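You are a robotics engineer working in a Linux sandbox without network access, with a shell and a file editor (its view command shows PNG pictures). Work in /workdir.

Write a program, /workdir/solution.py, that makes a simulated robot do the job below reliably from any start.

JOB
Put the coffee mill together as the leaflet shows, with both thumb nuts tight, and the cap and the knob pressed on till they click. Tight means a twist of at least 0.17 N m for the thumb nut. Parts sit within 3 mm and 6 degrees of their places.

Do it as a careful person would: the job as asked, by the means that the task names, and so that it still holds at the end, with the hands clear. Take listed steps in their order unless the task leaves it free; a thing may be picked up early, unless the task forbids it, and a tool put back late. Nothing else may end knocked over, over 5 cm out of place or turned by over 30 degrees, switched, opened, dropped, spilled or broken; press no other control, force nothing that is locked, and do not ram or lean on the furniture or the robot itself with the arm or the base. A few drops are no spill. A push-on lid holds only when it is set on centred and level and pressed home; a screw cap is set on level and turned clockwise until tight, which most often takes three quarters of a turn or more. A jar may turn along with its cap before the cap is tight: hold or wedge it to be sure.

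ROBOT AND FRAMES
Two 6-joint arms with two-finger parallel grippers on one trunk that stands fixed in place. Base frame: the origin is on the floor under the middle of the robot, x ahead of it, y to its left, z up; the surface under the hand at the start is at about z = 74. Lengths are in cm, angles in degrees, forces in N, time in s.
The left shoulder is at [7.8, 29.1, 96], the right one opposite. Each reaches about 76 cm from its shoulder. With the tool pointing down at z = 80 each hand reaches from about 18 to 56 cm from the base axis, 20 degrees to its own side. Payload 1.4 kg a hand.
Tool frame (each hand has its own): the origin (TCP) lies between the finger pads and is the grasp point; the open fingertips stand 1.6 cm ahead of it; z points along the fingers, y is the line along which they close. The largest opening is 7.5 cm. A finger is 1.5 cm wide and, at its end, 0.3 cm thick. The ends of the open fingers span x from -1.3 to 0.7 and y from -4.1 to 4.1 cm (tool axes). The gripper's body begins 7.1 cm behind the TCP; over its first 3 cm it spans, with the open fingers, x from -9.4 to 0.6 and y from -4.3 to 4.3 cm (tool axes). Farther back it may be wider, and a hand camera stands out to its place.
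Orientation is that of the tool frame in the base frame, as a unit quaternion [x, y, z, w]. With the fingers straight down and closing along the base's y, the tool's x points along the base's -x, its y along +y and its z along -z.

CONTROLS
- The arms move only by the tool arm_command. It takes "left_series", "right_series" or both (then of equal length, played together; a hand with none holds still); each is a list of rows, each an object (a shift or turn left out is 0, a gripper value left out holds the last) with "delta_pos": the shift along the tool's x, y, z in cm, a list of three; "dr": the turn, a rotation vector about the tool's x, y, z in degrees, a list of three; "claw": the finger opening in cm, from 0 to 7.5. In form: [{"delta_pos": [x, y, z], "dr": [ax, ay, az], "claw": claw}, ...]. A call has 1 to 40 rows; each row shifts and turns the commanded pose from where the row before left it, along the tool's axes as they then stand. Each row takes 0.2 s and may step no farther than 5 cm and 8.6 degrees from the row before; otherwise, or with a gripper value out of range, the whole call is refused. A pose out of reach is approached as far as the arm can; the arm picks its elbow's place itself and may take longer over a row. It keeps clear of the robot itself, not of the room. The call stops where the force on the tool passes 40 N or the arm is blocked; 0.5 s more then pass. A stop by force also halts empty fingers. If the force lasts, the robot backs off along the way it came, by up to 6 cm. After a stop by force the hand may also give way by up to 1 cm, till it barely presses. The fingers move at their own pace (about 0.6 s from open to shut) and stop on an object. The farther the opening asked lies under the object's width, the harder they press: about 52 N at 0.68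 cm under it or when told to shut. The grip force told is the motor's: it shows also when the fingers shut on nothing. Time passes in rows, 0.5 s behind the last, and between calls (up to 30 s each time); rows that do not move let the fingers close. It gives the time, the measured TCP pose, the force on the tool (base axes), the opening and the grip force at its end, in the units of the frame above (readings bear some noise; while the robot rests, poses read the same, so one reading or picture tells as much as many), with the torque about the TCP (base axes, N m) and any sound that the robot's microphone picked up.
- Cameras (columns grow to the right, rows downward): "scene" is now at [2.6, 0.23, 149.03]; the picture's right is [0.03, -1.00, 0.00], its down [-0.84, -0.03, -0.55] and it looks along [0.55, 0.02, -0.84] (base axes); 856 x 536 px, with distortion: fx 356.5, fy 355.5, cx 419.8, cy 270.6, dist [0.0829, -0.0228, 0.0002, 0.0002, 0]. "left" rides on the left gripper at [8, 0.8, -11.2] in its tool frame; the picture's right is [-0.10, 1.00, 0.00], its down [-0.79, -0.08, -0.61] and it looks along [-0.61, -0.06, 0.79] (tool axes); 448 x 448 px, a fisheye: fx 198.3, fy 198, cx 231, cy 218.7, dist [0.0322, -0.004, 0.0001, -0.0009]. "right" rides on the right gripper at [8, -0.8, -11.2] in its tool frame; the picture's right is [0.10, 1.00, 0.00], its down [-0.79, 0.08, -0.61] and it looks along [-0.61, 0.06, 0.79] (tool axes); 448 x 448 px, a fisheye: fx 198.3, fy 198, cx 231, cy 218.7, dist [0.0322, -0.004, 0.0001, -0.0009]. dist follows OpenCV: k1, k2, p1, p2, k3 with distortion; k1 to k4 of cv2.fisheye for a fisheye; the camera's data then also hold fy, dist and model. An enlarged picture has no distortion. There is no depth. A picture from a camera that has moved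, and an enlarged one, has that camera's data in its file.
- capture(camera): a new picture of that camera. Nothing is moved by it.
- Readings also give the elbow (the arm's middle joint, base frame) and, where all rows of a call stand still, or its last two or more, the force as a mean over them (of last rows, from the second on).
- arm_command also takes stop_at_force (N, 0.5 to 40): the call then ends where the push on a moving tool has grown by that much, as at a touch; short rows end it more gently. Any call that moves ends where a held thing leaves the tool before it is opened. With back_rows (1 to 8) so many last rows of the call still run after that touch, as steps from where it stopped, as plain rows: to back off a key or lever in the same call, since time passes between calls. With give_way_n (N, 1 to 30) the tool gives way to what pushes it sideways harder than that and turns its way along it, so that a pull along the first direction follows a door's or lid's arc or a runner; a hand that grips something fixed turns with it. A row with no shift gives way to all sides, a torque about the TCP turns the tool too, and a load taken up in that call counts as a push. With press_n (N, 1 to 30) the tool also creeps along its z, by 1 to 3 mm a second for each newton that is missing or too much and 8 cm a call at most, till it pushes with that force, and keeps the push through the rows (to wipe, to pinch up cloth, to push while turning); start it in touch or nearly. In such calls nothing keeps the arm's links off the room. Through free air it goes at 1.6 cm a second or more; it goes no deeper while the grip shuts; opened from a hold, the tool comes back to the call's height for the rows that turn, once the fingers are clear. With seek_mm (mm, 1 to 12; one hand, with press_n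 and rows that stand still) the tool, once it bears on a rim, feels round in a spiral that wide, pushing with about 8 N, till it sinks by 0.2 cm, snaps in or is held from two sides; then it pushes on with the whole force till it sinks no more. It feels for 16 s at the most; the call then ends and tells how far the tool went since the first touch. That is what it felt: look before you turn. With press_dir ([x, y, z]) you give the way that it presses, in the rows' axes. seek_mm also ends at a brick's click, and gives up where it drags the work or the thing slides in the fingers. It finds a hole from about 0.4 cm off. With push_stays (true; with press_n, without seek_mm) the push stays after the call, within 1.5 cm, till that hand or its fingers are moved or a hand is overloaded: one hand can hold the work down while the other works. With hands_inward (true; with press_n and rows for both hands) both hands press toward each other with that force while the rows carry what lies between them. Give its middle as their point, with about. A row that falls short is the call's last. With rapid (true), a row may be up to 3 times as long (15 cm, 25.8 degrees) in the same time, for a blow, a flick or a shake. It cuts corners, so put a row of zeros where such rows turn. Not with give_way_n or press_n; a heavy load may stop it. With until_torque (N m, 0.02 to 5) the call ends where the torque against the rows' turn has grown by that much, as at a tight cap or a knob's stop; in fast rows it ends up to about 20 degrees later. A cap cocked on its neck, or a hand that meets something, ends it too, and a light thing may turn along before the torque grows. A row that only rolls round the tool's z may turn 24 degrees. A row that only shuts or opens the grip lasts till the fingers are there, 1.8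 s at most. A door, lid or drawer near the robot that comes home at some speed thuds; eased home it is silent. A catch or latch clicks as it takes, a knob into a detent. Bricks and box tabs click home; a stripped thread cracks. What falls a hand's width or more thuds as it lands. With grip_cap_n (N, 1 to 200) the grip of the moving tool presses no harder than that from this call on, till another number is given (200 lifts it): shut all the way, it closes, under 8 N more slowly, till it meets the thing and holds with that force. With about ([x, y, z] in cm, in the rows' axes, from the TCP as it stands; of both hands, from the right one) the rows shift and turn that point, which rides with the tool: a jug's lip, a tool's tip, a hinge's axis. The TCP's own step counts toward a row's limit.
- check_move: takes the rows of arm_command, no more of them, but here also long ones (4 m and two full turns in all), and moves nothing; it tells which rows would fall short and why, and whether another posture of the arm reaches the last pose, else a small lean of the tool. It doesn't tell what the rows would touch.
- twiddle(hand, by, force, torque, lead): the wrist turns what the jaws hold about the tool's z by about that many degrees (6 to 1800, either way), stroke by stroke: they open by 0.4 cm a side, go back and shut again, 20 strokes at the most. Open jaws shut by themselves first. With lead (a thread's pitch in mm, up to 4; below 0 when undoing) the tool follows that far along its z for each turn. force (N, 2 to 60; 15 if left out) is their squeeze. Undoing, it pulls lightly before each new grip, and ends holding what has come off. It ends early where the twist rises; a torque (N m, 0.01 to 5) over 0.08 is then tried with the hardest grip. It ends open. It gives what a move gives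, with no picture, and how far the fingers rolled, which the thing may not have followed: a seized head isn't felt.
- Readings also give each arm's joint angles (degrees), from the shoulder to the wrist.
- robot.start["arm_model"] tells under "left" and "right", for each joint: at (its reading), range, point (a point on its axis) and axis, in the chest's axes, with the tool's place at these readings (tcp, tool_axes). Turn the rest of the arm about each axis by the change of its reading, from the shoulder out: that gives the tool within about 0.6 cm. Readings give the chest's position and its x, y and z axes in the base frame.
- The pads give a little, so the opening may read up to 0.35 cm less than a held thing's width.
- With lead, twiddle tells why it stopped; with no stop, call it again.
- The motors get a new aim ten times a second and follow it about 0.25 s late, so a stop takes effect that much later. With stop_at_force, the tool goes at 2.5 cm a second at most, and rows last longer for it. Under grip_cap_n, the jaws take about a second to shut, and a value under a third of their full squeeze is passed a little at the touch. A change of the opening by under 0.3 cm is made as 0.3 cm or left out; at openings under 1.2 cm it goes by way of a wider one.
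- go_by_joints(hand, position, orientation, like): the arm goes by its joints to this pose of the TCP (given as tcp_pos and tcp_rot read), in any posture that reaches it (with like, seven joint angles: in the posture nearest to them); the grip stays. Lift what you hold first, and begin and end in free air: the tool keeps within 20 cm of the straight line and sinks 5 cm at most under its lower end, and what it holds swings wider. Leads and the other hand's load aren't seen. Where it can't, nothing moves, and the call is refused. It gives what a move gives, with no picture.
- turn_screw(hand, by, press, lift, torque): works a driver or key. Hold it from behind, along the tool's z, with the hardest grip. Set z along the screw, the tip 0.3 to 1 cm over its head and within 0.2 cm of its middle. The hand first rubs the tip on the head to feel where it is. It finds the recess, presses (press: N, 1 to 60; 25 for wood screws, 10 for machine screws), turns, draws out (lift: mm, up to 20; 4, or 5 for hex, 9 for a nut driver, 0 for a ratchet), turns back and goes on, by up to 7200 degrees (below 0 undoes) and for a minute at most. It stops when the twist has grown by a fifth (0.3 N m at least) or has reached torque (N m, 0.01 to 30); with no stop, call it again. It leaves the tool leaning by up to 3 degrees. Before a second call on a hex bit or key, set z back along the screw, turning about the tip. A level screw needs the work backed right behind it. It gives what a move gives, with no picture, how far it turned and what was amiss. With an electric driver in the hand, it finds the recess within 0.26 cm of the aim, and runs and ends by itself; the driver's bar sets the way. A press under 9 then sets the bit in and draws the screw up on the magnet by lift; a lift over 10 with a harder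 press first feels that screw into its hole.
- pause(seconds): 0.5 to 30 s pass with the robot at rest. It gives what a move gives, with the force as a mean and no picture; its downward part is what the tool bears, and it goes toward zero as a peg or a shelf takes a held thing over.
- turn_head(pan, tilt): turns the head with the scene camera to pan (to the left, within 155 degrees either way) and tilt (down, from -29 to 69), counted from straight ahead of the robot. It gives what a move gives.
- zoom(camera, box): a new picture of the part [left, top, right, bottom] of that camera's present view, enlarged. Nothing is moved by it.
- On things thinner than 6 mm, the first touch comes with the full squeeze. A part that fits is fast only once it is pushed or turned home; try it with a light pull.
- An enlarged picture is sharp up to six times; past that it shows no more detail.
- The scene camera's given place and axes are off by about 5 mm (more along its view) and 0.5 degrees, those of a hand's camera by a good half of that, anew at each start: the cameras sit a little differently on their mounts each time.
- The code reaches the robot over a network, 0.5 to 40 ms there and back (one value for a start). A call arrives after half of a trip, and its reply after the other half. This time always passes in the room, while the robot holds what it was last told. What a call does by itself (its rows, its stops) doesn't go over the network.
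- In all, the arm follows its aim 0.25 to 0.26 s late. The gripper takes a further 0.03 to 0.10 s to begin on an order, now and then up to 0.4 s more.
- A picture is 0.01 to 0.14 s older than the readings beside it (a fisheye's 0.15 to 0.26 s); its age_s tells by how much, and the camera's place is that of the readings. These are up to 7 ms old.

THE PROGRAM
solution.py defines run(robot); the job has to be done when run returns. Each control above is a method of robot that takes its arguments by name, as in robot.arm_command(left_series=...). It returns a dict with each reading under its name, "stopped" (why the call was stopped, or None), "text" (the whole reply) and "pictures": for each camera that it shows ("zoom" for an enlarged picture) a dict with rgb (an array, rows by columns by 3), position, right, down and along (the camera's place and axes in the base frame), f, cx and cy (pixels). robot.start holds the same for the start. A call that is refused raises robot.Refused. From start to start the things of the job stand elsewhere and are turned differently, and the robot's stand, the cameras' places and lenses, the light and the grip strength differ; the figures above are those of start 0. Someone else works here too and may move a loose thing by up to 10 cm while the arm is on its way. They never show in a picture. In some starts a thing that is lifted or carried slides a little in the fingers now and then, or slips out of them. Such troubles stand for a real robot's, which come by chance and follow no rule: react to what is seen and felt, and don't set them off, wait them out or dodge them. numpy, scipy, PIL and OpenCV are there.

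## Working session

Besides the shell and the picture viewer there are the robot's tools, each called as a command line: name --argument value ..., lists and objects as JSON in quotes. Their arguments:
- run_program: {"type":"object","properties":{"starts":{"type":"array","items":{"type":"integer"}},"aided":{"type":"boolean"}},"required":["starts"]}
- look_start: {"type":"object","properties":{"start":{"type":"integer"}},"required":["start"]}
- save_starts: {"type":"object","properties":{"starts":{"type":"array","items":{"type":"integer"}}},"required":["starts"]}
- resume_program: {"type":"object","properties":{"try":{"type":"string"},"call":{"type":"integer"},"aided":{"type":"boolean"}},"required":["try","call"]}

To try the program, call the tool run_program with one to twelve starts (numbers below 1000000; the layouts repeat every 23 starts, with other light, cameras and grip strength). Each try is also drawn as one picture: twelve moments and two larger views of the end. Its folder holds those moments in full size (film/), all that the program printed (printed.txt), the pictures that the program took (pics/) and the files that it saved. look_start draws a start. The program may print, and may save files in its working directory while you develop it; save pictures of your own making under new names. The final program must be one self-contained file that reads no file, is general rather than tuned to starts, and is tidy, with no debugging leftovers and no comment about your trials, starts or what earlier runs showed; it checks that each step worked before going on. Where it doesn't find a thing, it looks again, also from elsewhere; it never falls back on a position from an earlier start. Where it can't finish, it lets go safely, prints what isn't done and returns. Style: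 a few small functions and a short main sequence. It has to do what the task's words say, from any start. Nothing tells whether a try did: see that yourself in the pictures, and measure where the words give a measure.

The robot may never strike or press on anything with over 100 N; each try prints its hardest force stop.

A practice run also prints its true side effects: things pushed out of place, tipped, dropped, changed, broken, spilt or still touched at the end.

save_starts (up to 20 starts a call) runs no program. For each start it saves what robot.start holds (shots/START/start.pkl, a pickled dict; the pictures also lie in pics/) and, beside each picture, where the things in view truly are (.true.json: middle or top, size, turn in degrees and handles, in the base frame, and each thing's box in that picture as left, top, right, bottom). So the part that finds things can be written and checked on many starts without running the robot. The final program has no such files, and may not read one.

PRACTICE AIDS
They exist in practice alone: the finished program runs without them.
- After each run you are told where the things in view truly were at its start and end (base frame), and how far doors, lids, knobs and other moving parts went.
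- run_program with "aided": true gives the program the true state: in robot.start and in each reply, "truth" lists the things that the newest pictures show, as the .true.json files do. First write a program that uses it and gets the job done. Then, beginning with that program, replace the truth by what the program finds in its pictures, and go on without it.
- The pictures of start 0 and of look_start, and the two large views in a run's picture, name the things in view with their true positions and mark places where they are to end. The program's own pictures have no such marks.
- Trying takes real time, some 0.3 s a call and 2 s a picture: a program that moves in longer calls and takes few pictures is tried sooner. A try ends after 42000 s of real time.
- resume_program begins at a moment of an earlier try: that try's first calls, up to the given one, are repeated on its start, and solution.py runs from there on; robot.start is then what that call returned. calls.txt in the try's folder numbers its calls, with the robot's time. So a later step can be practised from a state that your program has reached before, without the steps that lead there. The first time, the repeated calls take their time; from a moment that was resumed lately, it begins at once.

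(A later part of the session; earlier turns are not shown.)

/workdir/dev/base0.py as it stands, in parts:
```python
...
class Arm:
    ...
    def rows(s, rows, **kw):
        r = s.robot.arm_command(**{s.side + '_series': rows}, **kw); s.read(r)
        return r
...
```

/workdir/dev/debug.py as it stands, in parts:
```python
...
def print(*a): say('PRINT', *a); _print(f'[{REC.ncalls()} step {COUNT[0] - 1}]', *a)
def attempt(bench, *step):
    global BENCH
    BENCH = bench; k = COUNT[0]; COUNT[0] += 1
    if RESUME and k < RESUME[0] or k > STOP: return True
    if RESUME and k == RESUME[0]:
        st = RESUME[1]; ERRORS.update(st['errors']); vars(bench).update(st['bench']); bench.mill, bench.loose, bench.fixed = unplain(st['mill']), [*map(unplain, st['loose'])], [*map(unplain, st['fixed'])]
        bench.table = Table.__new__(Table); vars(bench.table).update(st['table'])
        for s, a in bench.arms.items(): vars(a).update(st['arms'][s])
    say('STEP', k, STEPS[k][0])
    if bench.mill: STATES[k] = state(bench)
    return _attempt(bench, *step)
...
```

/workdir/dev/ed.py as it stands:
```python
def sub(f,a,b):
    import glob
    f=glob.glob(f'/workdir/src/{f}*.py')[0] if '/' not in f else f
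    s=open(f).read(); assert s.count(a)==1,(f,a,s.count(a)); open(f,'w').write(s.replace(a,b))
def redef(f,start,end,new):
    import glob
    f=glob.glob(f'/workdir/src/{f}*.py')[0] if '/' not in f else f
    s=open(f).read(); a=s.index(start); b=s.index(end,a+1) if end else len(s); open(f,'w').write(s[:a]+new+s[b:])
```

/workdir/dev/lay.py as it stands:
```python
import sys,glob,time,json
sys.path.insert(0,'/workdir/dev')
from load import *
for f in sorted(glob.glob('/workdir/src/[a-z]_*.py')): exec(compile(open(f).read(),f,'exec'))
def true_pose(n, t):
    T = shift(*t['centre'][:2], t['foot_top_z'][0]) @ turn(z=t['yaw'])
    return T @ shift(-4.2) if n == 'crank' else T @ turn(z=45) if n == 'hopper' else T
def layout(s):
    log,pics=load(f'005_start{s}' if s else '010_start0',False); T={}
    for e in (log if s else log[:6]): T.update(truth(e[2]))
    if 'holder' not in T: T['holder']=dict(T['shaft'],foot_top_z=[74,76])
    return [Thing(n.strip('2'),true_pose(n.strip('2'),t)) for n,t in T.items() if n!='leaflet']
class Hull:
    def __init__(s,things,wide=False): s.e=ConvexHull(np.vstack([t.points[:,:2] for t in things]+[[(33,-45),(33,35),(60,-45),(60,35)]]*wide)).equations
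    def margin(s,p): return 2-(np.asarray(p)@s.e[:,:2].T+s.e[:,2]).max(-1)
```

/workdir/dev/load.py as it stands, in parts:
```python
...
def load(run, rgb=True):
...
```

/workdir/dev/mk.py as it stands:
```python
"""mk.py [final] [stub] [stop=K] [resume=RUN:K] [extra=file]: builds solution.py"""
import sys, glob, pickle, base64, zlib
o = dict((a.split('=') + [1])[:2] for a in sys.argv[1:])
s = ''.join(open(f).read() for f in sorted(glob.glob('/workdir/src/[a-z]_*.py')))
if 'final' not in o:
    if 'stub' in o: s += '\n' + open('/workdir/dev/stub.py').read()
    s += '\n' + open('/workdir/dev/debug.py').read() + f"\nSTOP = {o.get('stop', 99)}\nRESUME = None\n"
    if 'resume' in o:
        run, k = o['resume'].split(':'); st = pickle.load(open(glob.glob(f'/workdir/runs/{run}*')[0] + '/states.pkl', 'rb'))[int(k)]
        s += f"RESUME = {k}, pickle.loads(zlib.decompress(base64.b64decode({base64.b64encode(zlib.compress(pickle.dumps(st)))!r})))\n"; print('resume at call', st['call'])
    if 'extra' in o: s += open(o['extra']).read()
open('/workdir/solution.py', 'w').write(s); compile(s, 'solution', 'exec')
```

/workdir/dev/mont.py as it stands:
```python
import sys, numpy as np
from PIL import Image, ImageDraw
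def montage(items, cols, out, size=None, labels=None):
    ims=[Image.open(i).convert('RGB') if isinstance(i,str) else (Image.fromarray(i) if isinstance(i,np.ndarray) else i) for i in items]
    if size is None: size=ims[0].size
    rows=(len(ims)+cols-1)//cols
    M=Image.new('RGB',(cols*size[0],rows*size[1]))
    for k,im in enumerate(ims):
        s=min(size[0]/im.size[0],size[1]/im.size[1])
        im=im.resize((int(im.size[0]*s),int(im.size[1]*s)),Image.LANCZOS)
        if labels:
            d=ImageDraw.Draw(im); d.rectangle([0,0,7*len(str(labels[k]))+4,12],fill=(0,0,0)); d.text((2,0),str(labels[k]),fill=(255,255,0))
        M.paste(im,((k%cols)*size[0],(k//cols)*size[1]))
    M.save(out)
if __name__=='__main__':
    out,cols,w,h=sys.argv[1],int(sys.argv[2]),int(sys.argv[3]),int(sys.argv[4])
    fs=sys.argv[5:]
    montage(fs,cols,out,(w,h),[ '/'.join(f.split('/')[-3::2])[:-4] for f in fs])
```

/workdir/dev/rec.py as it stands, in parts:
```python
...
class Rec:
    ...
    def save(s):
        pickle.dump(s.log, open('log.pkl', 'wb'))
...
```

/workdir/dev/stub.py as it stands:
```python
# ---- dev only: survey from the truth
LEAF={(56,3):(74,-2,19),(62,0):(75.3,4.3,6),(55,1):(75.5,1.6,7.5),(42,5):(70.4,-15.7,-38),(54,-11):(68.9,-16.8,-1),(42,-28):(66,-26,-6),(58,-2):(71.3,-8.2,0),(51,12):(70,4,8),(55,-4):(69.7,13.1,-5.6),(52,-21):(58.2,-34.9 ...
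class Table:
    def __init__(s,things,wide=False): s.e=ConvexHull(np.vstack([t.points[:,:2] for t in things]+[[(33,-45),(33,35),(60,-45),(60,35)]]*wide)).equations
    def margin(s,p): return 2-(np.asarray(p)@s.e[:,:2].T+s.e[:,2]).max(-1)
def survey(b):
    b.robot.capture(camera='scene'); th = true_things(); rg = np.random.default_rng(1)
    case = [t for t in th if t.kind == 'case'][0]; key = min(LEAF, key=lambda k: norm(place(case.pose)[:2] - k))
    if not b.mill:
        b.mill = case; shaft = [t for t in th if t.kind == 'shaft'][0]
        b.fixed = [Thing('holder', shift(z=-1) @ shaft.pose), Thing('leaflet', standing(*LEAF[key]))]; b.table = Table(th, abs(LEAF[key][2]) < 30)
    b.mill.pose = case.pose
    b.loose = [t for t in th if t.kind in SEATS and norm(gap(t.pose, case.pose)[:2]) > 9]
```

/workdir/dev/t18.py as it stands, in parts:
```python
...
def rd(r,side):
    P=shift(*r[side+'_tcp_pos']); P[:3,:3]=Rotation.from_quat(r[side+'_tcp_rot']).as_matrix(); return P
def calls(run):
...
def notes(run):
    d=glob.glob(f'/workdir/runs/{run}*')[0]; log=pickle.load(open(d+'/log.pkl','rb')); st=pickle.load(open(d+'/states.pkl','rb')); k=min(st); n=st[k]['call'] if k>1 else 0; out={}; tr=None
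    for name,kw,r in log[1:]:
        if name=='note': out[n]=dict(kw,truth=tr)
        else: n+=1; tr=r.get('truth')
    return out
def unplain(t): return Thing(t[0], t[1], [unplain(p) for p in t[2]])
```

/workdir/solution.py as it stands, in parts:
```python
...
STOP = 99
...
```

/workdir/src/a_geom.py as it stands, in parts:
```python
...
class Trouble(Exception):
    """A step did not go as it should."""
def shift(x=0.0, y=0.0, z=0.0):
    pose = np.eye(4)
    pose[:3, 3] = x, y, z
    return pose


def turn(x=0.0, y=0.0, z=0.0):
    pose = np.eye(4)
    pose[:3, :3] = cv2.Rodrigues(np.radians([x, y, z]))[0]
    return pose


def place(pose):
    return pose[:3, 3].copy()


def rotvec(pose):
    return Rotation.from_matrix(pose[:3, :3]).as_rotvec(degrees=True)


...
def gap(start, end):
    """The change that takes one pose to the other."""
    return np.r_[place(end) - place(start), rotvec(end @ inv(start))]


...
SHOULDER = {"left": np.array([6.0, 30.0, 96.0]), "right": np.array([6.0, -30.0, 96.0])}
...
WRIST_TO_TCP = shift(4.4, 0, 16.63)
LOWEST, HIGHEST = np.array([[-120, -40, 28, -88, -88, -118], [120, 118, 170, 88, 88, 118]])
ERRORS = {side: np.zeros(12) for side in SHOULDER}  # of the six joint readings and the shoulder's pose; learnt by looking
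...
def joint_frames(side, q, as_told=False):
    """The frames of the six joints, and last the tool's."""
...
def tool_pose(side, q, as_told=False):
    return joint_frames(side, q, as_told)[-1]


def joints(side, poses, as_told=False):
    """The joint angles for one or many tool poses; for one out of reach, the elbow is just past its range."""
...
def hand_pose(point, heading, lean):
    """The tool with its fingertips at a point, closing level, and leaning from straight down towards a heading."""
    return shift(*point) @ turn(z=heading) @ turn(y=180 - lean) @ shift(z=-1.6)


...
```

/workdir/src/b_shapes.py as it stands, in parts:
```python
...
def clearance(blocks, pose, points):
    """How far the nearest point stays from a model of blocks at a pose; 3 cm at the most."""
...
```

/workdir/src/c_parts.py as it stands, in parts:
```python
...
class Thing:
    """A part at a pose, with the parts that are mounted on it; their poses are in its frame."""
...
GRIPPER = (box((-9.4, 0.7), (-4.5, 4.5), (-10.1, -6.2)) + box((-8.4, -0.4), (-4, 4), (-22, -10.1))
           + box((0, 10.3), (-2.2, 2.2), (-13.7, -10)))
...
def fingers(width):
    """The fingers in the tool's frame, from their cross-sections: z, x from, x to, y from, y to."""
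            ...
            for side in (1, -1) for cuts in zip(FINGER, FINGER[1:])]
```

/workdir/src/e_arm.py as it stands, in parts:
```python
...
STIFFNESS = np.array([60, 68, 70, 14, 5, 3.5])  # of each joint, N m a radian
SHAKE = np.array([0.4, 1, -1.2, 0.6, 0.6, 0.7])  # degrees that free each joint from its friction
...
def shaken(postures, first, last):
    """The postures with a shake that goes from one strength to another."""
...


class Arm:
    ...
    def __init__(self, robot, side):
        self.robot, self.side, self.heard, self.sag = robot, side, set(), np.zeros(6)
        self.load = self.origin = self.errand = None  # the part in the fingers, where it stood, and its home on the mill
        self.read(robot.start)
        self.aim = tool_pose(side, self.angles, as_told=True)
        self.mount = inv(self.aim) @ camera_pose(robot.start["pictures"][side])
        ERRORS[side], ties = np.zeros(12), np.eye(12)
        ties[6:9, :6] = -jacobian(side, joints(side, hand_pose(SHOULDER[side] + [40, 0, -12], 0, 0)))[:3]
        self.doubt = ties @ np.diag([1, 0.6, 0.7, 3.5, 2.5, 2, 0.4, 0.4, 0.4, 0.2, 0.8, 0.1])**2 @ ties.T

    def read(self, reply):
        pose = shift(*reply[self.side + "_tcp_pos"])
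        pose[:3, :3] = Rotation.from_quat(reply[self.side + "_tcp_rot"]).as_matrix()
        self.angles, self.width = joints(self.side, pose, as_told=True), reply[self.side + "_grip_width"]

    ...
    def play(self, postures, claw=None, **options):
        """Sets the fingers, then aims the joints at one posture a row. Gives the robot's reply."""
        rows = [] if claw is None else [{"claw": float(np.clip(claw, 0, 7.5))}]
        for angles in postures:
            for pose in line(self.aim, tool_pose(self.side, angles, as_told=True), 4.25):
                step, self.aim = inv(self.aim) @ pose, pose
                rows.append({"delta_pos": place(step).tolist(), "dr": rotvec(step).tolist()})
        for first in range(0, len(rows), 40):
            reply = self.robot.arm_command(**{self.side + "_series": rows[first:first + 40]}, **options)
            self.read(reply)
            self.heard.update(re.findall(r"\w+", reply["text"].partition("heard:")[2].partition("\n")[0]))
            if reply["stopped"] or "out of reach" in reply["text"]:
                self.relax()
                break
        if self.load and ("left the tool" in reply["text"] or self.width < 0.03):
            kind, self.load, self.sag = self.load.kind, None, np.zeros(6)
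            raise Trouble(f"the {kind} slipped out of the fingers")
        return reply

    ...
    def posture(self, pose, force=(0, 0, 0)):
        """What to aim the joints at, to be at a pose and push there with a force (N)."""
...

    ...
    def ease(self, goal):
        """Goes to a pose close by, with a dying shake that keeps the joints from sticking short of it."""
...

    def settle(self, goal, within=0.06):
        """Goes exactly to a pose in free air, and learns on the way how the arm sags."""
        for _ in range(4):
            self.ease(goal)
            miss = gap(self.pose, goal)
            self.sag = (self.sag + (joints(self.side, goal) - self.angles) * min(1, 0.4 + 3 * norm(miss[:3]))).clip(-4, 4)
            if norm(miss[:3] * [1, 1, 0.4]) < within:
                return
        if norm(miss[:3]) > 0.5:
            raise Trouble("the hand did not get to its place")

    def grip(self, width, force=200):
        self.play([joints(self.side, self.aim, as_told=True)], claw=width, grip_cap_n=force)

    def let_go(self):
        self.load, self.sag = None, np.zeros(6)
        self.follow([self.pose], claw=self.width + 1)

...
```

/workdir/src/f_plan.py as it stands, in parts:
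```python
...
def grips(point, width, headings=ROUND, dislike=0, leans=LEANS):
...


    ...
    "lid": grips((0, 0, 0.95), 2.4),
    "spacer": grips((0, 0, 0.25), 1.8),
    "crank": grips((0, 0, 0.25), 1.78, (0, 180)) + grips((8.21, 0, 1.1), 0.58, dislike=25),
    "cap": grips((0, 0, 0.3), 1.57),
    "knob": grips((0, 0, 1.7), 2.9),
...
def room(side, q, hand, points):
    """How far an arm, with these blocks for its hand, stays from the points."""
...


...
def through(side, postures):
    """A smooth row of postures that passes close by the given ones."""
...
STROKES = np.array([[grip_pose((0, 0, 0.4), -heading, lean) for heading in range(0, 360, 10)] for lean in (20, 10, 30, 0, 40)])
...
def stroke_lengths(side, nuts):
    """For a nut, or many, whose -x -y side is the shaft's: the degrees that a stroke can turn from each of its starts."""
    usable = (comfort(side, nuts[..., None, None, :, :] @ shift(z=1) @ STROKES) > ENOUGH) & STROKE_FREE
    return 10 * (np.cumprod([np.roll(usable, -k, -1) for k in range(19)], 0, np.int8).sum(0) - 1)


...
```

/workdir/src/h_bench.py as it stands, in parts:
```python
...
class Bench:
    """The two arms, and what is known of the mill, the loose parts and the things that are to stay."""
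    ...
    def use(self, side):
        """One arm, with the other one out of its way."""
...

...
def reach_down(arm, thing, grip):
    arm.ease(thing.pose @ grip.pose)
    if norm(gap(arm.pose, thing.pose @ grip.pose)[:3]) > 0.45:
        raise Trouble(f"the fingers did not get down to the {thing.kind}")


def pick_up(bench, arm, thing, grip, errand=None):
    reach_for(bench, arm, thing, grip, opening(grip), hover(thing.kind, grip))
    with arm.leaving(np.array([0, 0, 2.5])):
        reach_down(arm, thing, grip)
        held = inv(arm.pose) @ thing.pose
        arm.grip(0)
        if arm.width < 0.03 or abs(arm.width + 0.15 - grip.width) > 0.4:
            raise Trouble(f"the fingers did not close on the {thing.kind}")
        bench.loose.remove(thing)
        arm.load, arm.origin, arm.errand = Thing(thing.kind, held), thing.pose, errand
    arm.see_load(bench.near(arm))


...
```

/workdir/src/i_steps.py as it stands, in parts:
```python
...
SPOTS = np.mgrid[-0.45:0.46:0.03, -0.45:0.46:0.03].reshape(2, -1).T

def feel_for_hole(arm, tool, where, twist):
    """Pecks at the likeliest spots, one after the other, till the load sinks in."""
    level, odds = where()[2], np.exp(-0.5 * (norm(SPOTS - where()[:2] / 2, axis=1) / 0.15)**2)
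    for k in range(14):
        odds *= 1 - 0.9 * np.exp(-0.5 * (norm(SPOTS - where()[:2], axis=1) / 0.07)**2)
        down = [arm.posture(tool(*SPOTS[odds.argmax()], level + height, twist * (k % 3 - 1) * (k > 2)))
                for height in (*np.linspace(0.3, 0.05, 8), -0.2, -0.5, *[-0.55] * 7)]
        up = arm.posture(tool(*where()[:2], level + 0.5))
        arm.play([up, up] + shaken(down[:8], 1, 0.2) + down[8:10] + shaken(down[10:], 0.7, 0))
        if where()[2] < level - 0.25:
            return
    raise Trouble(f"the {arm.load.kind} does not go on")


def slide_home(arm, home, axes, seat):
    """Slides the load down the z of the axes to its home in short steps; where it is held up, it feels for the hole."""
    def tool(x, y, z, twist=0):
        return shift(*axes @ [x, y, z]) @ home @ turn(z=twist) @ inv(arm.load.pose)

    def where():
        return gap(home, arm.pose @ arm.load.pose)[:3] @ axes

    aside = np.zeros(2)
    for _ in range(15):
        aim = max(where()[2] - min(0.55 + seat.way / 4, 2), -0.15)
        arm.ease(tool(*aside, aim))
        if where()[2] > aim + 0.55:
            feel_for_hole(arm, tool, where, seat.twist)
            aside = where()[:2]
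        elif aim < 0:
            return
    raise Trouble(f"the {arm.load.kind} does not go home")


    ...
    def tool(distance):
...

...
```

```bash
cd /workdir; cat > tmp/e4.py <<'EOF'
import sys; sys.path.insert(0,'/workdir/dev')
from ed import *
sub('e','''                step, self.aim = inv(self.aim) @ pose, pose
                rows.append({"delta_pos": place(step).tolist(), "dr": rotvec(step).tolist()})
''','''                step = inv(self.aim) @ pose  # the robot takes it to two decimals
                rows.append({"delta_pos": place(step).round(2).tolist(), "dr": rotvec(step).round(2).tolist()})
                self.aim = self.aim @ shift(*rows[-1]["delta_pos"]) @ turn(*rows[-1]["dr"])
''')
redef('i','def feel_for_hole','def slide_home','''def feel_for_hole(arm, tool, where, push, twist):
    """Pecks at the likeliest spots, one after the other, till the load sinks in."""
    level, odds, spot = where()[2], np.exp(-0.5 * (norm(SPOTS, axis=1) / 0.13)**2), np.zeros(2)
    for k in range(16):
        for tried in spot, where()[:2]:
            odds *= 1 - 0.5 * np.exp(-0.5 * (norm(SPOTS - tried, axis=1) / 0.08)**2)
        spot, angle = SPOTS[odds.argmax()], twist * (k % 3 - 1) * (k > 2)
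        up = arm.posture(tool(*where()[:2], level + 0.5))
        down = [arm.posture(tool(*spot, level + height, angle)) for height in np.linspace(0.35, 0, 8)]
        pressed = [arm.posture(tool(*spot, level, angle), push * share) for share in (0.3, 0.6, *[1] * 6)]
        arm.play([up, up] + shaken(down, 0.9, 0.5) + shaken(pressed, 0.7, 0))
        if where()[2] < level - 0.25:
            return
    raise Trouble(f"the {arm.load.kind} does not go on")


''')
sub('i','feel_for_hole(arm, tool, where, seat.twist)','feel_for_hole(arm, tool, where, -2 * axes[:, 2], seat.twist)')
EOF
python tmp/e4.py; cat > tmp/x_shake.py <<'EOF'

def _run(robot):
    bench = Bench(robot); arm = bench.use('left'); rg = np.random.default_rng(0); out = []
    alt = lambda a: np.array(a) * (-1.)**np.arange(len(a))
    S2 = SHAKE * [1, 1, 1, -1, 1, 1]; S3 = np.abs(SHAKE)
    PAT = [(SHAKE, alt(np.linspace(.9, .2, 7))), (SHAKE, alt(np.linspace(1, .3, 14))), (SHAKE, alt(np.linspace(1.6, .3, 9))),
           (SHAKE, np.repeat(alt(np.linspace(.7, .25, 6)), 2)), (S2, alt(np.linspace(1, .3, 9))), (S3, alt(np.linspace(1.2, .3, 9))), (SHAKE, alt(np.linspace(.65, .35, 7)))]
    for P in hand_pose([46, 15, 86], 20, 30), hand_pose([66, 25, 92], 0, 45), hand_pose([34, 30, 84], 0, 10):
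        q = joints('left', P); arm.play(through('left', [arm.angles, joints('left', shift(z=6) @ P), q]))
        for k, (S, sizes) in enumerate(PAT):
            E = []
            for _ in range(6):
                G = shift(*rg.normal(0, .15, 3)) @ P; g = joints('left', G); way = [joints('left', shift(z=z) @ G) for z in (1.2, 1.2, .8, .4)]
                arm.play([w + S * .6 * (-1)**i for i, w in enumerate(way)] + [g + S * s for s in sizes] + [g, g])
                E.append(np.r_[gap(G, arm.pose)[:3], arm.angles - g])
            out.append(E)
    np.save('shake.npy', out)
EOF
python dev/mk.py stub extra=tmp/x_shake.py
```

```text
(no output)
```

run_program --starts '[2,7]' --aided true

```text
start 2: the program ran to its end; ended at 480 s after 130 calls; force stops 0; side effects: none; picture: runs/028_start2/film.png
truly, at the start (base frame, cm): coffee mill case middle [55.3, 0.8, 79.7], turned -152.0 degrees; burr shaft middle [46.8, -19.4, 81.7], turned -58.0 degrees; ring burr middle [34.9, -5.1, 75.4], turned 113.0 degrees; bean hopper middle [57.6, 21.5, 76.3], turned -95.0 degrees; hopper lid middle [54.4, 40.0, 74.8], turned 96.0 degrees; steel spacer middle [67.2, -23.7, 74.5], turned 112.0 degrees; mill crank middle [46.8, -41.3, 75.0], turned -65.0 degrees; grounds drawer middle [37.7, 15.8, 76.2], turned -2.0 degrees; thumb nut middle [44.3, 30.0, 74.7], turned -67.0 degrees; thumb nut middle [33.9, 33.5, 74.7], turned -171.0 degrees; shaft cap middle [42.8, -10.7, 74.9], turned -160.0 degrees; crank knob middle [39.0, -26.4, 75.7], turned 47.0 degrees; shaft holder middle [46.8, -19.4, 75.0], turned -58.0 degrees
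truly, at the end (base frame, cm): coffee mill case middle [55.3, 0.8, 79.7], turned -152.0 degrees; burr shaft middle [46.8, -19.4, 81.7], turned -58.0 degrees; ring burr middle [34.9, -5.1, 75.4], turned 113.0 degrees; bean hopper middle [57.6, 21.5, 76.3], turned -95.0 degrees; hopper lid middle [54.4, 40.0, 74.8], turned 96.0 degrees; steel spacer middle [67.2, -23.7, 74.5], turned 112.0 degrees; mill crank middle [46.8, -41.3, 75.0], turned -65.0 degrees; grounds drawer middle [37.7, 15.8, 76.2], turned -2.0 degrees; thumb nut middle [44.3, 30.0, 74.7], turned -67.0 degrees; thumb nut middle [33.9, 33.5, 74.7], turned -171.0 degrees; shaft cap middle [42.8, -10.7, 74.9], turned -160.0 degrees; crank knob middle [39.0, -26.4, 75.7], turned 47.0 degrees
real 242 cpu 2 pics 0 feels 0

start 7: the program ran to its end; ended at 476 s after 130 calls; force stops 0; side effects: none; picture: runs/028_start7/film.png
truly, at the start (base frame, cm): coffee mill case middle [50.8, 12.0, 79.7], turned 29.0 degrees; burr shaft middle [53.3, -15.1, 81.7], turned -102.0 degrees; ring burr middle [47.2, -6.5, 75.4], turned 55.0 degrees; bean hopper middle [47.3, 41.9, 76.3], turned 155.0 degrees; hopper lid middle [32.7, 35.4, 74.8], turned -105.0 degrees; steel spacer middle [39.1, -10.3, 74.5], turned 13.0 degrees; mill crank middle [53.4, -36.9, 75.0], turned -87.0 degrees; grounds drawer middle [33.3, 21.5, 76.2], turned -13.0 degrees; thumb nut middle [30.3, -4.1, 74.7], turned 134.0 degrees; thumb nut middle [32.7, 43.1, 74.7], turned -10.0 degrees; shaft cap middle [58.7, -22.0, 74.9], turned -116.0 degrees; crank knob middle [30.6, -22.5, 75.7], turned -11.0 degrees; shaft holder middle [53.3, -15.1, 75.0], turned -102.0 degrees
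truly, at the end (base frame, cm): coffee mill case middle [50.8, 12.0, 79.7], turned 29.0 degrees; burr shaft middle [53.3, -15.1, 81.7], turned -102.0 degrees; ring burr middle [47.2, -6.5, 75.4], turned 55.0 degrees; bean hopper middle [47.3, 41.9, 76.3], turned 155.0 degrees; hopper lid middle [32.7, 35.4, 74.8], turned -105.0 degrees; steel spacer middle [39.1, -10.3, 74.5], turned 13.0 degrees; mill crank middle [53.4, -36.9, 75.0], turned -87.0 degrees; grounds drawer middle [33.3, 21.5, 76.2], turned -13.0 degrees; thumb nut middle [30.3, -4.1, 74.7], turned 134.0 degrees; thumb nut middle [32.7, 43.1, 74.7], turned -10.0 degrees; shaft cap middle [58.7, -22.0, 74.9], turned -116.0 degrees; crank knob middle [30.6, -22.5, 75.7], turned -11.0 degrees
real 240 cpu 2 pics 0 feels 0
```

```bash
cd /workdir; python -c "
import numpy as np,glob
np.set_printoptions(suppress=True,precision=2,linewidth=200,floatmode='fixed')
A=np.array([np.load(f).reshape(3,7,6,9) for f in sorted(glob.glob('runs/028*/shake.npy'))])
for k in range(7):
    X=A[:,:,k]; print(k,'rms xy',np.sqrt((X[...,:2]**2).sum(-1).mean(-1)).ravel(),'sd xy',np.sqrt(X[...,:2].var(2,ddof=1).sum(-1)).ravel(),'sd z %.2f'%X[...,2].std(2,ddof=1).mean(),'sdq',X[...,3:].std(2,ddof=1).mean((0,1)),'mq',X[...,3:].mean((0,1,2)))
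"
```

```text
0 rms xy [0.09 0.10 0.11 0.11 0.09 0.11] sd xy [0.08 0.09 0.09 0.07 0.08 0.06] sd z 0.08 sdq [0.05 0.13 0.19 0.16 0.11 0.11] mq [ 0.04 -0.03  0.10  0.02  0.04  0.04]
1 rms xy [0.09 0.08 0.08 0.12 0.09 0.11] sd xy [0.09 0.07 0.08 0.10 0.09 0.07] sd z 0.09 sdq [0.06 0.15 0.23 0.15 0.11 0.13] mq [ 0.01  0.03  0.13 -0.06  0.00 -0.01]
2 rms xy [0.07 0.12 0.12 0.08 0.09 0.08] sd xy [0.05 0.07 0.11 0.06 0.07 0.08] sd z 0.08 sdq [0.09 0.15 0.24 0.23 0.15 0.12] mq [ 0.05 -0.01  0.15 -0.05  0.04  0.05]
3 rms xy [0.11 0.11 0.09 0.07 0.08 0.11] sd xy [0.10 0.07 0.08 0.07 0.09 0.08] sd z 0.09 sdq [0.07 0.15 0.22 0.19 0.11 0.12] mq [ 0.02 -0.03  0.14 -0.05  0.00 -0.03]
4 rms xy [0.16 0.10 0.08 0.08 0.09 0.11] sd xy [0.12 0.08 0.07 0.08 0.07 0.11] sd z 0.08 sdq [0.08 0.15 0.27 0.24 0.10 0.12] mq [ 0.08  0.02  0.02 -0.01  0.05  0.07]
5 rms xy [0.18 0.11 0.14 0.17 0.14 0.11] sd xy [0.15 0.11 0.08 0.12 0.14 0.09] sd z 0.13 sdq [0.13 0.21 0.29 0.28 0.11 0.15] mq [ 0.02  0.06  0.06  0.07  0.05 -0.04]
6 rms xy [0.09 0.07 0.08 0.10 0.10 0.11] sd xy [0.09 0.08 0.03 0.07 0.09 0.07] sd z 0.08 sdq [0.07 0.14 0.19 0.13 0.09 0.13] mq [ 0.02 -0.02  0.08  0.04  0.04  0.00]
```

```bash
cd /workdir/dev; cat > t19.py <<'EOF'
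from t18 import *
o=[]
for f in sorted(glob.glob('/workdir/runs/*/log.pkl')):
    for e in pickle.load(open(f,'rb')):
        for s in SHOULDER:
            if len(e)>2 and s+'_tcp_pos' in e[2]:
                q=joints(s,rd(e[2],s),True)
                if q[3]>79: o.append((f[14:17],s[0],*q.round()[3:].astype(int).tolist()))
print(sorted(set(o)))
N=notes('027'); ERRORS['right']=N[371]['errors']; th=[unplain(t) for t in N[371]['things']]
for n,s,Q,q0,q1,r in calls('027'):
    if n in (370,372,374,375,388): print(n,r[s+'_contact_force'],r[s+'_wrist_torque'],(q1-Q[-1])*STIFFNESS/57.3,[(t.kind,round(room(s,q1,fingers(3.3),t.points),1)) for t in th if room(s,q1,fingers(3.3),t.points)<3],place(tool_pose(s,q1)),place(joint_frames(s,q1)[4]))
EOF
python -W ignore t19.py
```

```text
[('005', 'l', 81, 0, -26), ('005', 'l', 81, 0, -13), ('005', 'l', 82, 0, -43), ('005', 'l', 82, 0, -31), ('005', 'l', 82, 0, -30), ('005', 'l', 82, 1, -29), ('005', 'l', 83, -1, 28), ('005', 'l', 83, 0, -28), ('005', 'l', 84, 0, -46), ('005', 'l', 85, 0, -25), ('005', 'l', 87, 0, -7), ('005', 'r', 80, 0, 26), ('005', 'r', 80, 0, 27), ('005', 'r', 80, 1, -18), ('005', 'r', 81, 0, 12), ('005', 'r', 81, 0, 15), ('005', 'r', 81, 0, 41), ('005', 'r', 82, 0, 15), ('005', 'r', 82, 0, 31), ('005', 'r', 82, 0, 42), ('005', 'r', 83, 0, 44), ('005', 'r', 84, 0, -30), ('005', 'r', 85, 0, -30), ('005', 'r', 86, 0, 48), ('005', 'r', 87, 0, 38), ('006', 'l', 80, 0, -25), ('006', 'l', 81, -1, -27), ('006', 'l', 81, 0, -27), ('006', 'r', 80, 1, -30), ('006', 'r', 81, 0, 30), ('006', 'r', 82, 0, 32), ('007', 'l', 81, -1, -27), ('007', 'r', 82, 0, 32), ('007', 'r', 85, -3, -12), ('007', 'r', 85, -2, -12), ('008', 'l', 81, -1, -27), ('008', 'l', 81, 0, -27), ('008', 'r', 80, 1, -30), ('008', 'r', 82, 0, 32), ('009', 'l',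 81, -1, -27), ('009', 'r', 82, 0, 32), ('010', 'l', 81, -1, -27), ('010', 'r', 82, 0, 32), ('023', 'l', 81, -1, -27), ('023', 'r', 82, 0, 32), ('024', 'l', 79, 38, 86), ('024', 'l', 79, 39, 86), ('024', 'l', 80, 38, 86), ('024', 'l', 80, 38, 87), ('024', 'l', 83, -1, 28), ('024', 'l', 83, 39, 86), ('024', 'r', 82, 0, 15), ('025', 'l', 80, -28, 68), ('025', 'l', 82, 0, -30), ('025', 'l', 83, -1, 28), ('025', 'l', 84, 8, -37), ('025', 'l', 85, 0, -25), ('025', 'l', 87, 0, -7), ('025', 'r', 80, -28, 66), ('025', 'r', 80, 1, -18), ('025', 'r', 81, 0, 15), ('025', 'r', 82, 0, 15), ('025', 'r', 84, 0, -30), ('025', 'r', 85, 0, -30), ('026', 'l', 80, -25, -84), ('026', 'l', 81, -25, -85), ('026', 'l', 83, -21, -84), ('026', 'l', 83, -21, -55), ('026', 'l', 83, -15, -98), ('026', 'l', 84, -15, -98), ('026', 'l', 84, -13, -63), ('026', 'l', 85, 0, -25), ('026', 'l', 87, -16, -98), ('026', 'r', 84, 0, -30), ('026', 'r', 85, 0, -30), ('027', 'r', 80, -31, -107), ('027', 'r', 80, -30, -107), ('027', 'r', 81, -31, -107), ('027', 'r', 81, -30, -106), ('027', 'r', 82, -41, -101), ('028', 'l', 85, 0, -25), ('028', 'l', 85, 1, -24), ('028', 'l', 87, 0, -7), ('028', 'r', 80, 1, -18), ('028', 'r', 85, 0, -30)]
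370 [-3.6, -2.0, -0.2] [0.04, -0.05, -0.02] [ 0.13 -0.23  0.38 -0.15  0.01  0.01] [('case', np.float64(0.5))] [48.57 -6.25 88.41] [ 50.75 -10.12 105.03]
372 [-0.2, 0.1, -0.8] [0.2, -0.34, 0.04] [-0.02  1.   -1.57 -1.26  0.01  0.  ] [('case', np.float64(0.3))] [50.9  -5.36 88.3 ] [ 52.23  -9.49 104.95]
375 [0.3, -0.8, -1.0] [0.18, -0.36, -0.02] [ 0.12 -1.51  3.45 -2.    0.01  0.02] [('case', np.float64(0.6))] [49.55 -5.83 88.7 ] [ 51.45  -9.68 105.36]
388 [6.0, 1.7, 0.0] [0.03, -0.11, -0.05] [-0.04  0.08 -1.01 -0.13  0.   -0.02] [('case', np.float64(1.0))] [48.52 -6.73 89.05] [ 52.23 -12.99 104.64]
```

```bash
cd /workdir/dev; cat > t19.py <<'EOF'
from t18 import *
N=notes('027'); ERRORS['right']=N[371]['errors']; mill=unplain(N[371]['things'][0]); H=fingers(3.3)+GRIPPER
def rep(P): return [(p.kind,k,round(float(c),1)) for p in mill.parts for k,h in enumerate(H) for c in [clearance([h],inv(mill.pose)@P,p.points)] if c<1.3]
for n,s,Q,q0,q1,r in calls('027'):
    if n in (370,372,374,375): print(n,'is',rep(tool_pose(s,q1)),'aim',rep(tool_pose(s,Q[-1])),Q[-1].round())
EOF
python -W ignore t19.py
```

```text
370 is [('nut', 0, 0.5), ('nut', 2, 0.6)] aim [('nut', 0, 0.5), ('nut', 2, 0.5)] [ 24.  52.  51.  77. -31. -98.]
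372 is [('nut', 0, 0.3)] aim [('nut', 0, 0.7), ('nut', 2, 0.6)] [  24.   58.   41.   86.  -31. -107.]
375 is [('nut', 0, 0.6)] aim [('nut', 2, 0.9)] [  24.   57.   40.   90.  -31. -107.]
```

```bash
cd /workdir; cat > tmp/e5.py <<'EOF'
import sys; sys.path.insert(0,'/workdir/dev')
from ed import *
sub('a','[120, 118, 170, 88, 88, 118]','[120, 118, 170, 85, 88, 118]')
sub('f','@ shift(z=1) @ STROKES','@ shift(z=2) @ STROKES')
sub('f','"spacer": grips((0, 0, 0.25)','"spacer": grips((0, 0, 0.12)')
sub('f','"crank": grips((0, 0, 0.25)','"crank": grips((0, 0, 0.15)')
sub('f','"cap": grips((0, 0, 0.3)','"cap": grips((0, 0, 0.2)')
sub('e',"self.robot, self.side, self.heard, self.sag = robot, side, set(), np.zeros(6)\n        self.load = self.origin = self.errand = None  # the part in the fingers, where it stood, and its home on the mill\n",
"self.robot, self.side, self.heard = robot, side, set()\n        self.hold(None)\n")
sub('e',"    def read(self",'''    def hold(self, load, origin=None, errand=None):
        """Notes the part in the fingers, where it stood, and its home on the mill. Only an empty hand's sag is known."""
        self.load, self.origin, self.errand = load, origin, errand
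        self.sag, self.samples = np.zeros(6), 0 if load else 3

    def read(self''')
sub('e','''            kind, self.load, self.sag = self.load.kind, None, np.zeros(6)
''','''            kind = self.load.kind
            self.hold(None)
''')
sub('e','''        self.load, self.sag = None, np.zeros(6)
''','''        self.hold(None)
''')
sub('h',"arm.load, arm.origin, arm.errand = Thing(thing.kind, held), thing.pose, errand","arm.hold(Thing(thing.kind, held), thing.pose, errand)")
redef('e','    def settle(','    def grip(','''    def settle(self, goal, within=0.08):
        """Goes exactly to a pose in free air, and learns on the way how the arm sags."""
        before, self.samples = self.sag, min(self.samples, 3)
        for _ in range(4):
            self.ease(goal)
            miss, self.samples = norm(gap(self.pose, goal)[:3] * [1, 1, 0.7]), self.samples + 1
            self.sag = (self.sag + (joints(self.side, goal) - self.angles) * max(1 / self.samples, 1 - 0.2 / miss)).clip(-4, 4)
            if miss < within:
                return
        if miss > 0.45:
            self.sag = before
            raise Trouble("the hand did not get to its place")

''')
sub('e',"1 - 0.2 / miss)","miss / (miss + 0.4))")
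sub('h','''    if norm(gap(arm.pose, thing.pose @ grip.pose)[:3]) > 0.45:
        raise Trouble(f"the fingers did not get down to the {thing.kind}")
''','''    miss = norm(gap(arm.pose, thing.pose @ grip.pose)[:3])
    if miss > 0.55:
        raise Trouble(f"the fingers did not get down to the {thing.kind}")
    if miss > 0.18:
        arm.settle(thing.pose @ grip.pose, 0.15)
''')
sub('/workdir/dev/mk.py','RESUME = None\\n"','RESUME = None\\nSKIP = [{o.get(\'skip\', \'\')}]\\n"')
sub('/workdir/dev/debug.py',"or k > STOP:","or k > STOP or k in SKIP:")
EOF
python tmp/e5.py; python dev/mk.py stub skip=5,6,7,8; cat dev/load.py; ls runs/005_start1 runs/005_start1/pics shots | head -40 | tr '\n' ' '
```

```text
import pickle, glob, numpy as np, sys
from PIL import Image
sys.path.insert(0, '/workdir/dev')
from mont import montage
np.set_printoptions(suppress=True, precision=2, linewidth=200)
def load(run, rgb=True):
    d = glob.glob(f'/workdir/runs/{run}')[0]
    log = pickle.load(open(d + '/log.pkl', 'rb'))
    fs = sorted(glob.glob(d + '/pics/*.png'), key=lambda f: int(f.split('/')[-1].split('_')[0]))
    n = sum(len(e[2]['pictures']) for e in log if e[0] != 'start')
    fs = fs[len(fs) - n:]
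    pics = []
    for i, (name, kw, r) in enumerate(log):
        if name == 'start': continue
        for c, p in r['pictures'].items():
            p['file'] = fs[p['index']]; p['camera'] = kw.get('camera', c); p['kind'] = name; p['at'] = i; p['truth'] = truth(r)
            if rgb: p['rgb'] = np.array(Image.open(p['file']).convert('RGB'))
            pics.append(p)
    return log, pics
def truth(r):
    T = {}
    for t in r.get('truth', []):
        n = t['name'].split()[-1].replace('burr', 'ring')
        if n in T: n += '2'
        T[n] = t
    return T
runs/005_start1: calls.txt film film.png log.pkl pics printed.txt solution.py  runs/005_start1/pics: 000_left.json 000_left.png 000_right.json 000_right.png 000_scene.json 000_scene.png 006_scene.json 006_scene.png 007_zoom.json 007_zoom.png 008_zoom.json 008_zoom.png 009_zoom.json 009_zoom.png 010_zoom.json 010_zoom.png 011_zoom.json 011_zoom.png 012_zoom.json 012_zoom.png 013_zoom.json 013_zoom.png 014_zoom.json 014_zoom.png 015_zoom.json 015_zoom.png 016_zoom.json 016_zoom.png 017_zoom.json 017_zoom.png 
```

run_program --starts '[7]' --aided true

```text
start 7: the program ran to its end; ended at 926 s after 348 calls; force stops 0; side effects: mill drawer is still touched; picture: runs/029_start7/film.png
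truly, at the start (base frame, cm): coffee mill case middle [50.8, 12.0, 79.7], turned 29.0 degrees; burr shaft middle [53.3, -15.1, 81.7], turned -102.0 degrees; ring burr middle [47.2, -6.5, 75.4], turned 55.0 degrees; bean hopper middle [47.3, 41.9, 76.3], turned 155.0 degrees; hopper lid middle [32.7, 35.4, 74.8], turned -105.0 degrees; steel spacer middle [39.1, -10.3, 74.5], turned 13.0 degrees; mill crank middle [53.4, -36.9, 75.0], turned -87.0 degrees; grounds drawer middle [33.3, 21.5, 76.2], turned -13.0 degrees; thumb nut middle [30.3, -4.1, 74.7], turned 134.0 degrees; thumb nut middle [32.7, 43.1, 74.7], turned -10.0 degrees; shaft cap middle [58.7, -22.0, 74.9], turned -116.0 degrees; crank knob middle [30.6, -22.5, 75.7], turned -11.0 degrees; shaft holder middle [53.3, -15.1, 75.0], turned -102.0 degrees
truly, at the end (base frame, cm): coffee mill case middle [36.4, 8.3, 79.7], turned 31.0 degrees; burr shaft middle [36.5, 8.3, 86.1], turned -60.0 degrees; ring burr middle [36.5, 8.3, 83.3], turned 60.0 degrees; bean hopper middle [36.5, 8.2, 86.0], turned 31.0 degrees; hopper lid middle [36.5, 8.2, 88.7], turned 129.0 degrees; steel spacer middle [36.5, 8.2, 90.1], turned 31.0 degrees; mill crank middle [40.2, 10.4, 91.3], turned 31.0 degrees; grounds drawer middle [10.7, -55.4, 100.2], turned -169.0 degrees; thumb nut middle [30.3, -4.1, 74.7], turned 134.0 degrees; thumb nut middle [32.7, 43.1, 74.7], turned -10.0 degrees; shaft cap middle [36.6, 8.3, 92.8], turned -71.0 degrees; crank knob middle [43.7, 12.5, 92.6], turned 32.0 degrees
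[84 step 3] Trouble: the ring slipped out of the fingers
[290 step 16] Trouble: the case is not where it should be
[299 step 16] Trouble: the case is not where it should be
[323 step 16] Trouble: the case is not where it should be
[346 step 16] Trouble: the case is not where it should be
[346 step 16] Not done: the drawer, shutting it
real 971 cpu 95 pics 110 feels 2
```

```bash
cd /workdir; R=runs/029_start7; L=$R/log.txt; grep -B7 "ring slipped" $L | cut -c1-110; sed -n '/STEP 11/,/PRINT/p' $L | grep -v "ease settle" | cut -c1-112 | grep -v "watch .* 0\.[7-9]"; grep -A2 FEEL $L | head -4| cut -c1-100;  python dev/mont.py tmp/m.png 3 448 448 $(ls $R/v008[0-3].jpg | tail -1) $(ls $R/v02[89]*.jpg | awk '$0<"'$R'/v0291"' | tail -2)
```

```text
[76 213s]   watch r ring 0.79 [ 0.24 -0.11 -0.09 -0.18  0.02  0.07] [0.5, 0.6, -0.3, 4.3, 1.3, 1.8, 1.6, -0.1,
[77 217s]     ease settle [-0.08 -0.08 -0.06 -0.18  0.15 -0.08]
[78 217s]   watch r ring 0.84 [-0.10  0.11  0.01 -0.15  0.20 -0.00] [0.5, 0.6, -0.1, 4.1, 1.3, 1.8, 1.6, -0.1,
[79 220s]     ease reach_down [-0.03  0.03 -0.00  0.01  0.17  0.10]
[80 222s]     grip (0,) 3.85
[82 224s]   see_load r ring 0.85 [ 0.04  0.11 -0.01  0.09  0.22 -0.01] 
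[83 226s]   >> stopped in row 7 (right hand): the held thing left the tool; the commanded pose is now the meas
[84 227s] PRINT Trouble: the ring slipped out of the fingers
[186 474s] STEP 11 the crank
[187 483s] pick right crank [ 53.18 -32.71  74.00] lean 28 w 1.78 q [ 2.00 53.00 79.00 44.00 27.00 87.00]
[192 499s]     ease reach_down [-0.09  0.06  0.06  0.09  0.14  0.10]
[193 501s]     grip (0,) 1.69
[195 503s]   see_load r crank 0.84 [-0.11  0.15  0.03  0.47  0.13  0.54] 
[200 518s]   see_load r crank 0.80 [-0.09 -0.04  0.06 -0.14 -0.14 -0.37] 
[204 527s]     ease slide_home [ 0.25  0.39  0.95  1.67 -1.29 -0.03]
[204 527s]   FEEL at [0.48 0.23 2.37]
[205 531s]   found at [-0.31  0.00  1.88]
[206 534s]     ease slide_home [ 0.00  0.02  0.06 -0.07 -0.09 -0.02]
[207 536s]     ease slide_home [ 0.04  0.06  0.34  0.25 -0.26 -0.06]
[210 539s]   check_seated r crank 0.86 [-0.03 -0.04  0.19 -3.08  6.12 -0.29] 
[210 539s]   TRUE case [-0.10  0.04  0.01 -0.07] shaft[0.1, 0.1, 5.4]y-90t1 ring[0.1, -0.1, 7.9]y29t0 hopper[0.0
[210 539s] STEP 12 the cap
[210 539s] pick right cap [ 58.70 -22.00  74.00] lean 28 w 1.57 q [ 9.00 51.00 85.00 13.00  1.00  3.00]
[215 555s]     ease reach_down [0.03 0.06 0.07 0.05 0.14 0.01]
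[216 556s]     grip (0,) 1.44
[218 558s]   see_load r cap 0.74 [-0.02  0.05 -0.04 -0.22  0.22  0.00] 
[222 567s]   see_load r cap 0.81 [-0.00 -0.02  0.02 -0.14 -0.70  0.00] 
[226 575s]     ease slide_home [ 0.00 -0.04 -0.06 -0.11 -0.04 -0.05]
[227 577s]     ease slide_home [ 0.03  0.00  0.33  0.36 -0.25  0.08]
[230 580s]   check_seated r cap 0.89 [ 0.01 -0.05  0.21 -0.12  0.40 -0.01] 
[230 580s]   TRUE case [-0.06 -0.01  0.03 -0.15] shaft[0.1, 0.0, 5.4]y-90t1 ring[0.1, -0.1, 7.9]y29t0 hopper[0.1
[230 580s] STEP 13 pressing it on
[237 609s]     ease press_cap [ 0.14 -0.15  0.29 -0.08 -0.25  0.21]
[238 610s]     follow 2 [-0.12 -0.21 -0.05 -0.14  0.25 -0.30] -0.03 [-0.7, 1.0, 2.4] 0.2
[239 611s]     follow 2 [-0.10 -0.23 -0.16 -0.28  0.82 -0.60] 0.05 [-1.3, 0.9, 5.1] 0.2
[240 612s]     follow 2 [-0.21 -0.33 -0.21 -0.45  1.07 -0.79] 0.04 [0.2, 0.4, 9.6] 0.2
[241 613s]   >> heard: snap
[241 613s]     follow 2 [-0.25 -0.40 -0.34 -0.52  1.33 -0.94] -0.01 [-0.5, 0.8, 12.4] 0.2
[242 615s] STEP 14 the knob
[242 615s] pick left knob [ 30.60 -22.50  74.00] lean 35 w 2.9 q [-64.00  58.00  69.00  19.00   4.00   5.00]
[247 630s]     ease reach_down [-0.05  0.04 -0.04  0.24  0.24 -0.02]
[248 631s]     grip (0,) 2.76
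[250 634s]   see_load l knob 0.84 [-0.03 -0.04  0.04 -0.16  0.02  0.00] 
[254 645s]   see_load l knob 0.78 [-0.03  0.01  0.02 -0.14  0.06  0.01] 
[256 645s]   check_seated l crank 0.90 [ 0.08 -0.09 -0.15 -0.44 -2.76  0.99] 
[256 645s]   TRUE case [-0.17  0.11 -0.00  0.13] shaft[0.0, -0.1, 5.4]y-90t1 ring[0.1, -0.1, 7.9]y29t0 hopper[0.
[260 656s]     ease slide_home [-0.03  0.02 -0.09  0.04 -0.03  0.06]
[261 659s]     ease slide_home [ 0.03 -0.03  0.05 -0.01 -0.12  0.17]
[264 662s]   check_seated l knob 0.92 [ 0.07  0.02 -0.09  0.65  0.81 -1.33] 
[264 662s]   TRUE case [-0.17  0.11 -0.00  0.13] shaft[0.1, -0.1, 5.4]y-90t1 ring[0.1, -0.1, 7.9]y29t0 hopper[0.
[264 662s] STEP 15 pressing it on
[272 691s]     ease press_knob [-0.04  0.04 -0.06 -0.17  0.01 -0.01]
[273 697s]   >> heard: snap
[273 697s]     grip (0, 6) 4.33
[274 698s]     grip (7.2,) 7.25
[275 700s] STEP 16 the drawer
[275 700s] pick right drawer [ 41.00 -27.00  74.00] lean 35 w 6.29 q [-13.00  22.00 134.00   7.00 -34.00 -70.00]
[281 725s]     ease reach_down [ 0.03 -0.03 -0.02 -0.02  0.00 -0.05]
[282 726s]     grip (0,) 6.31
[285 728s]   see_load r drawer 0.59 [ 0.07  0.01 -0.03  0.31 -0.22 -0.03] 
[290 741s] PRINT Trouble: the case is not where it should be
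[69 197s]   FEEL at [0.59 0.30 0.92]
[70 201s]   found at [-0.02 -0.01  0.50]
[71 204s]     ease slide_home [ 0.02 -0.00  0.24  0.16 -0.06  0.24]
--
```

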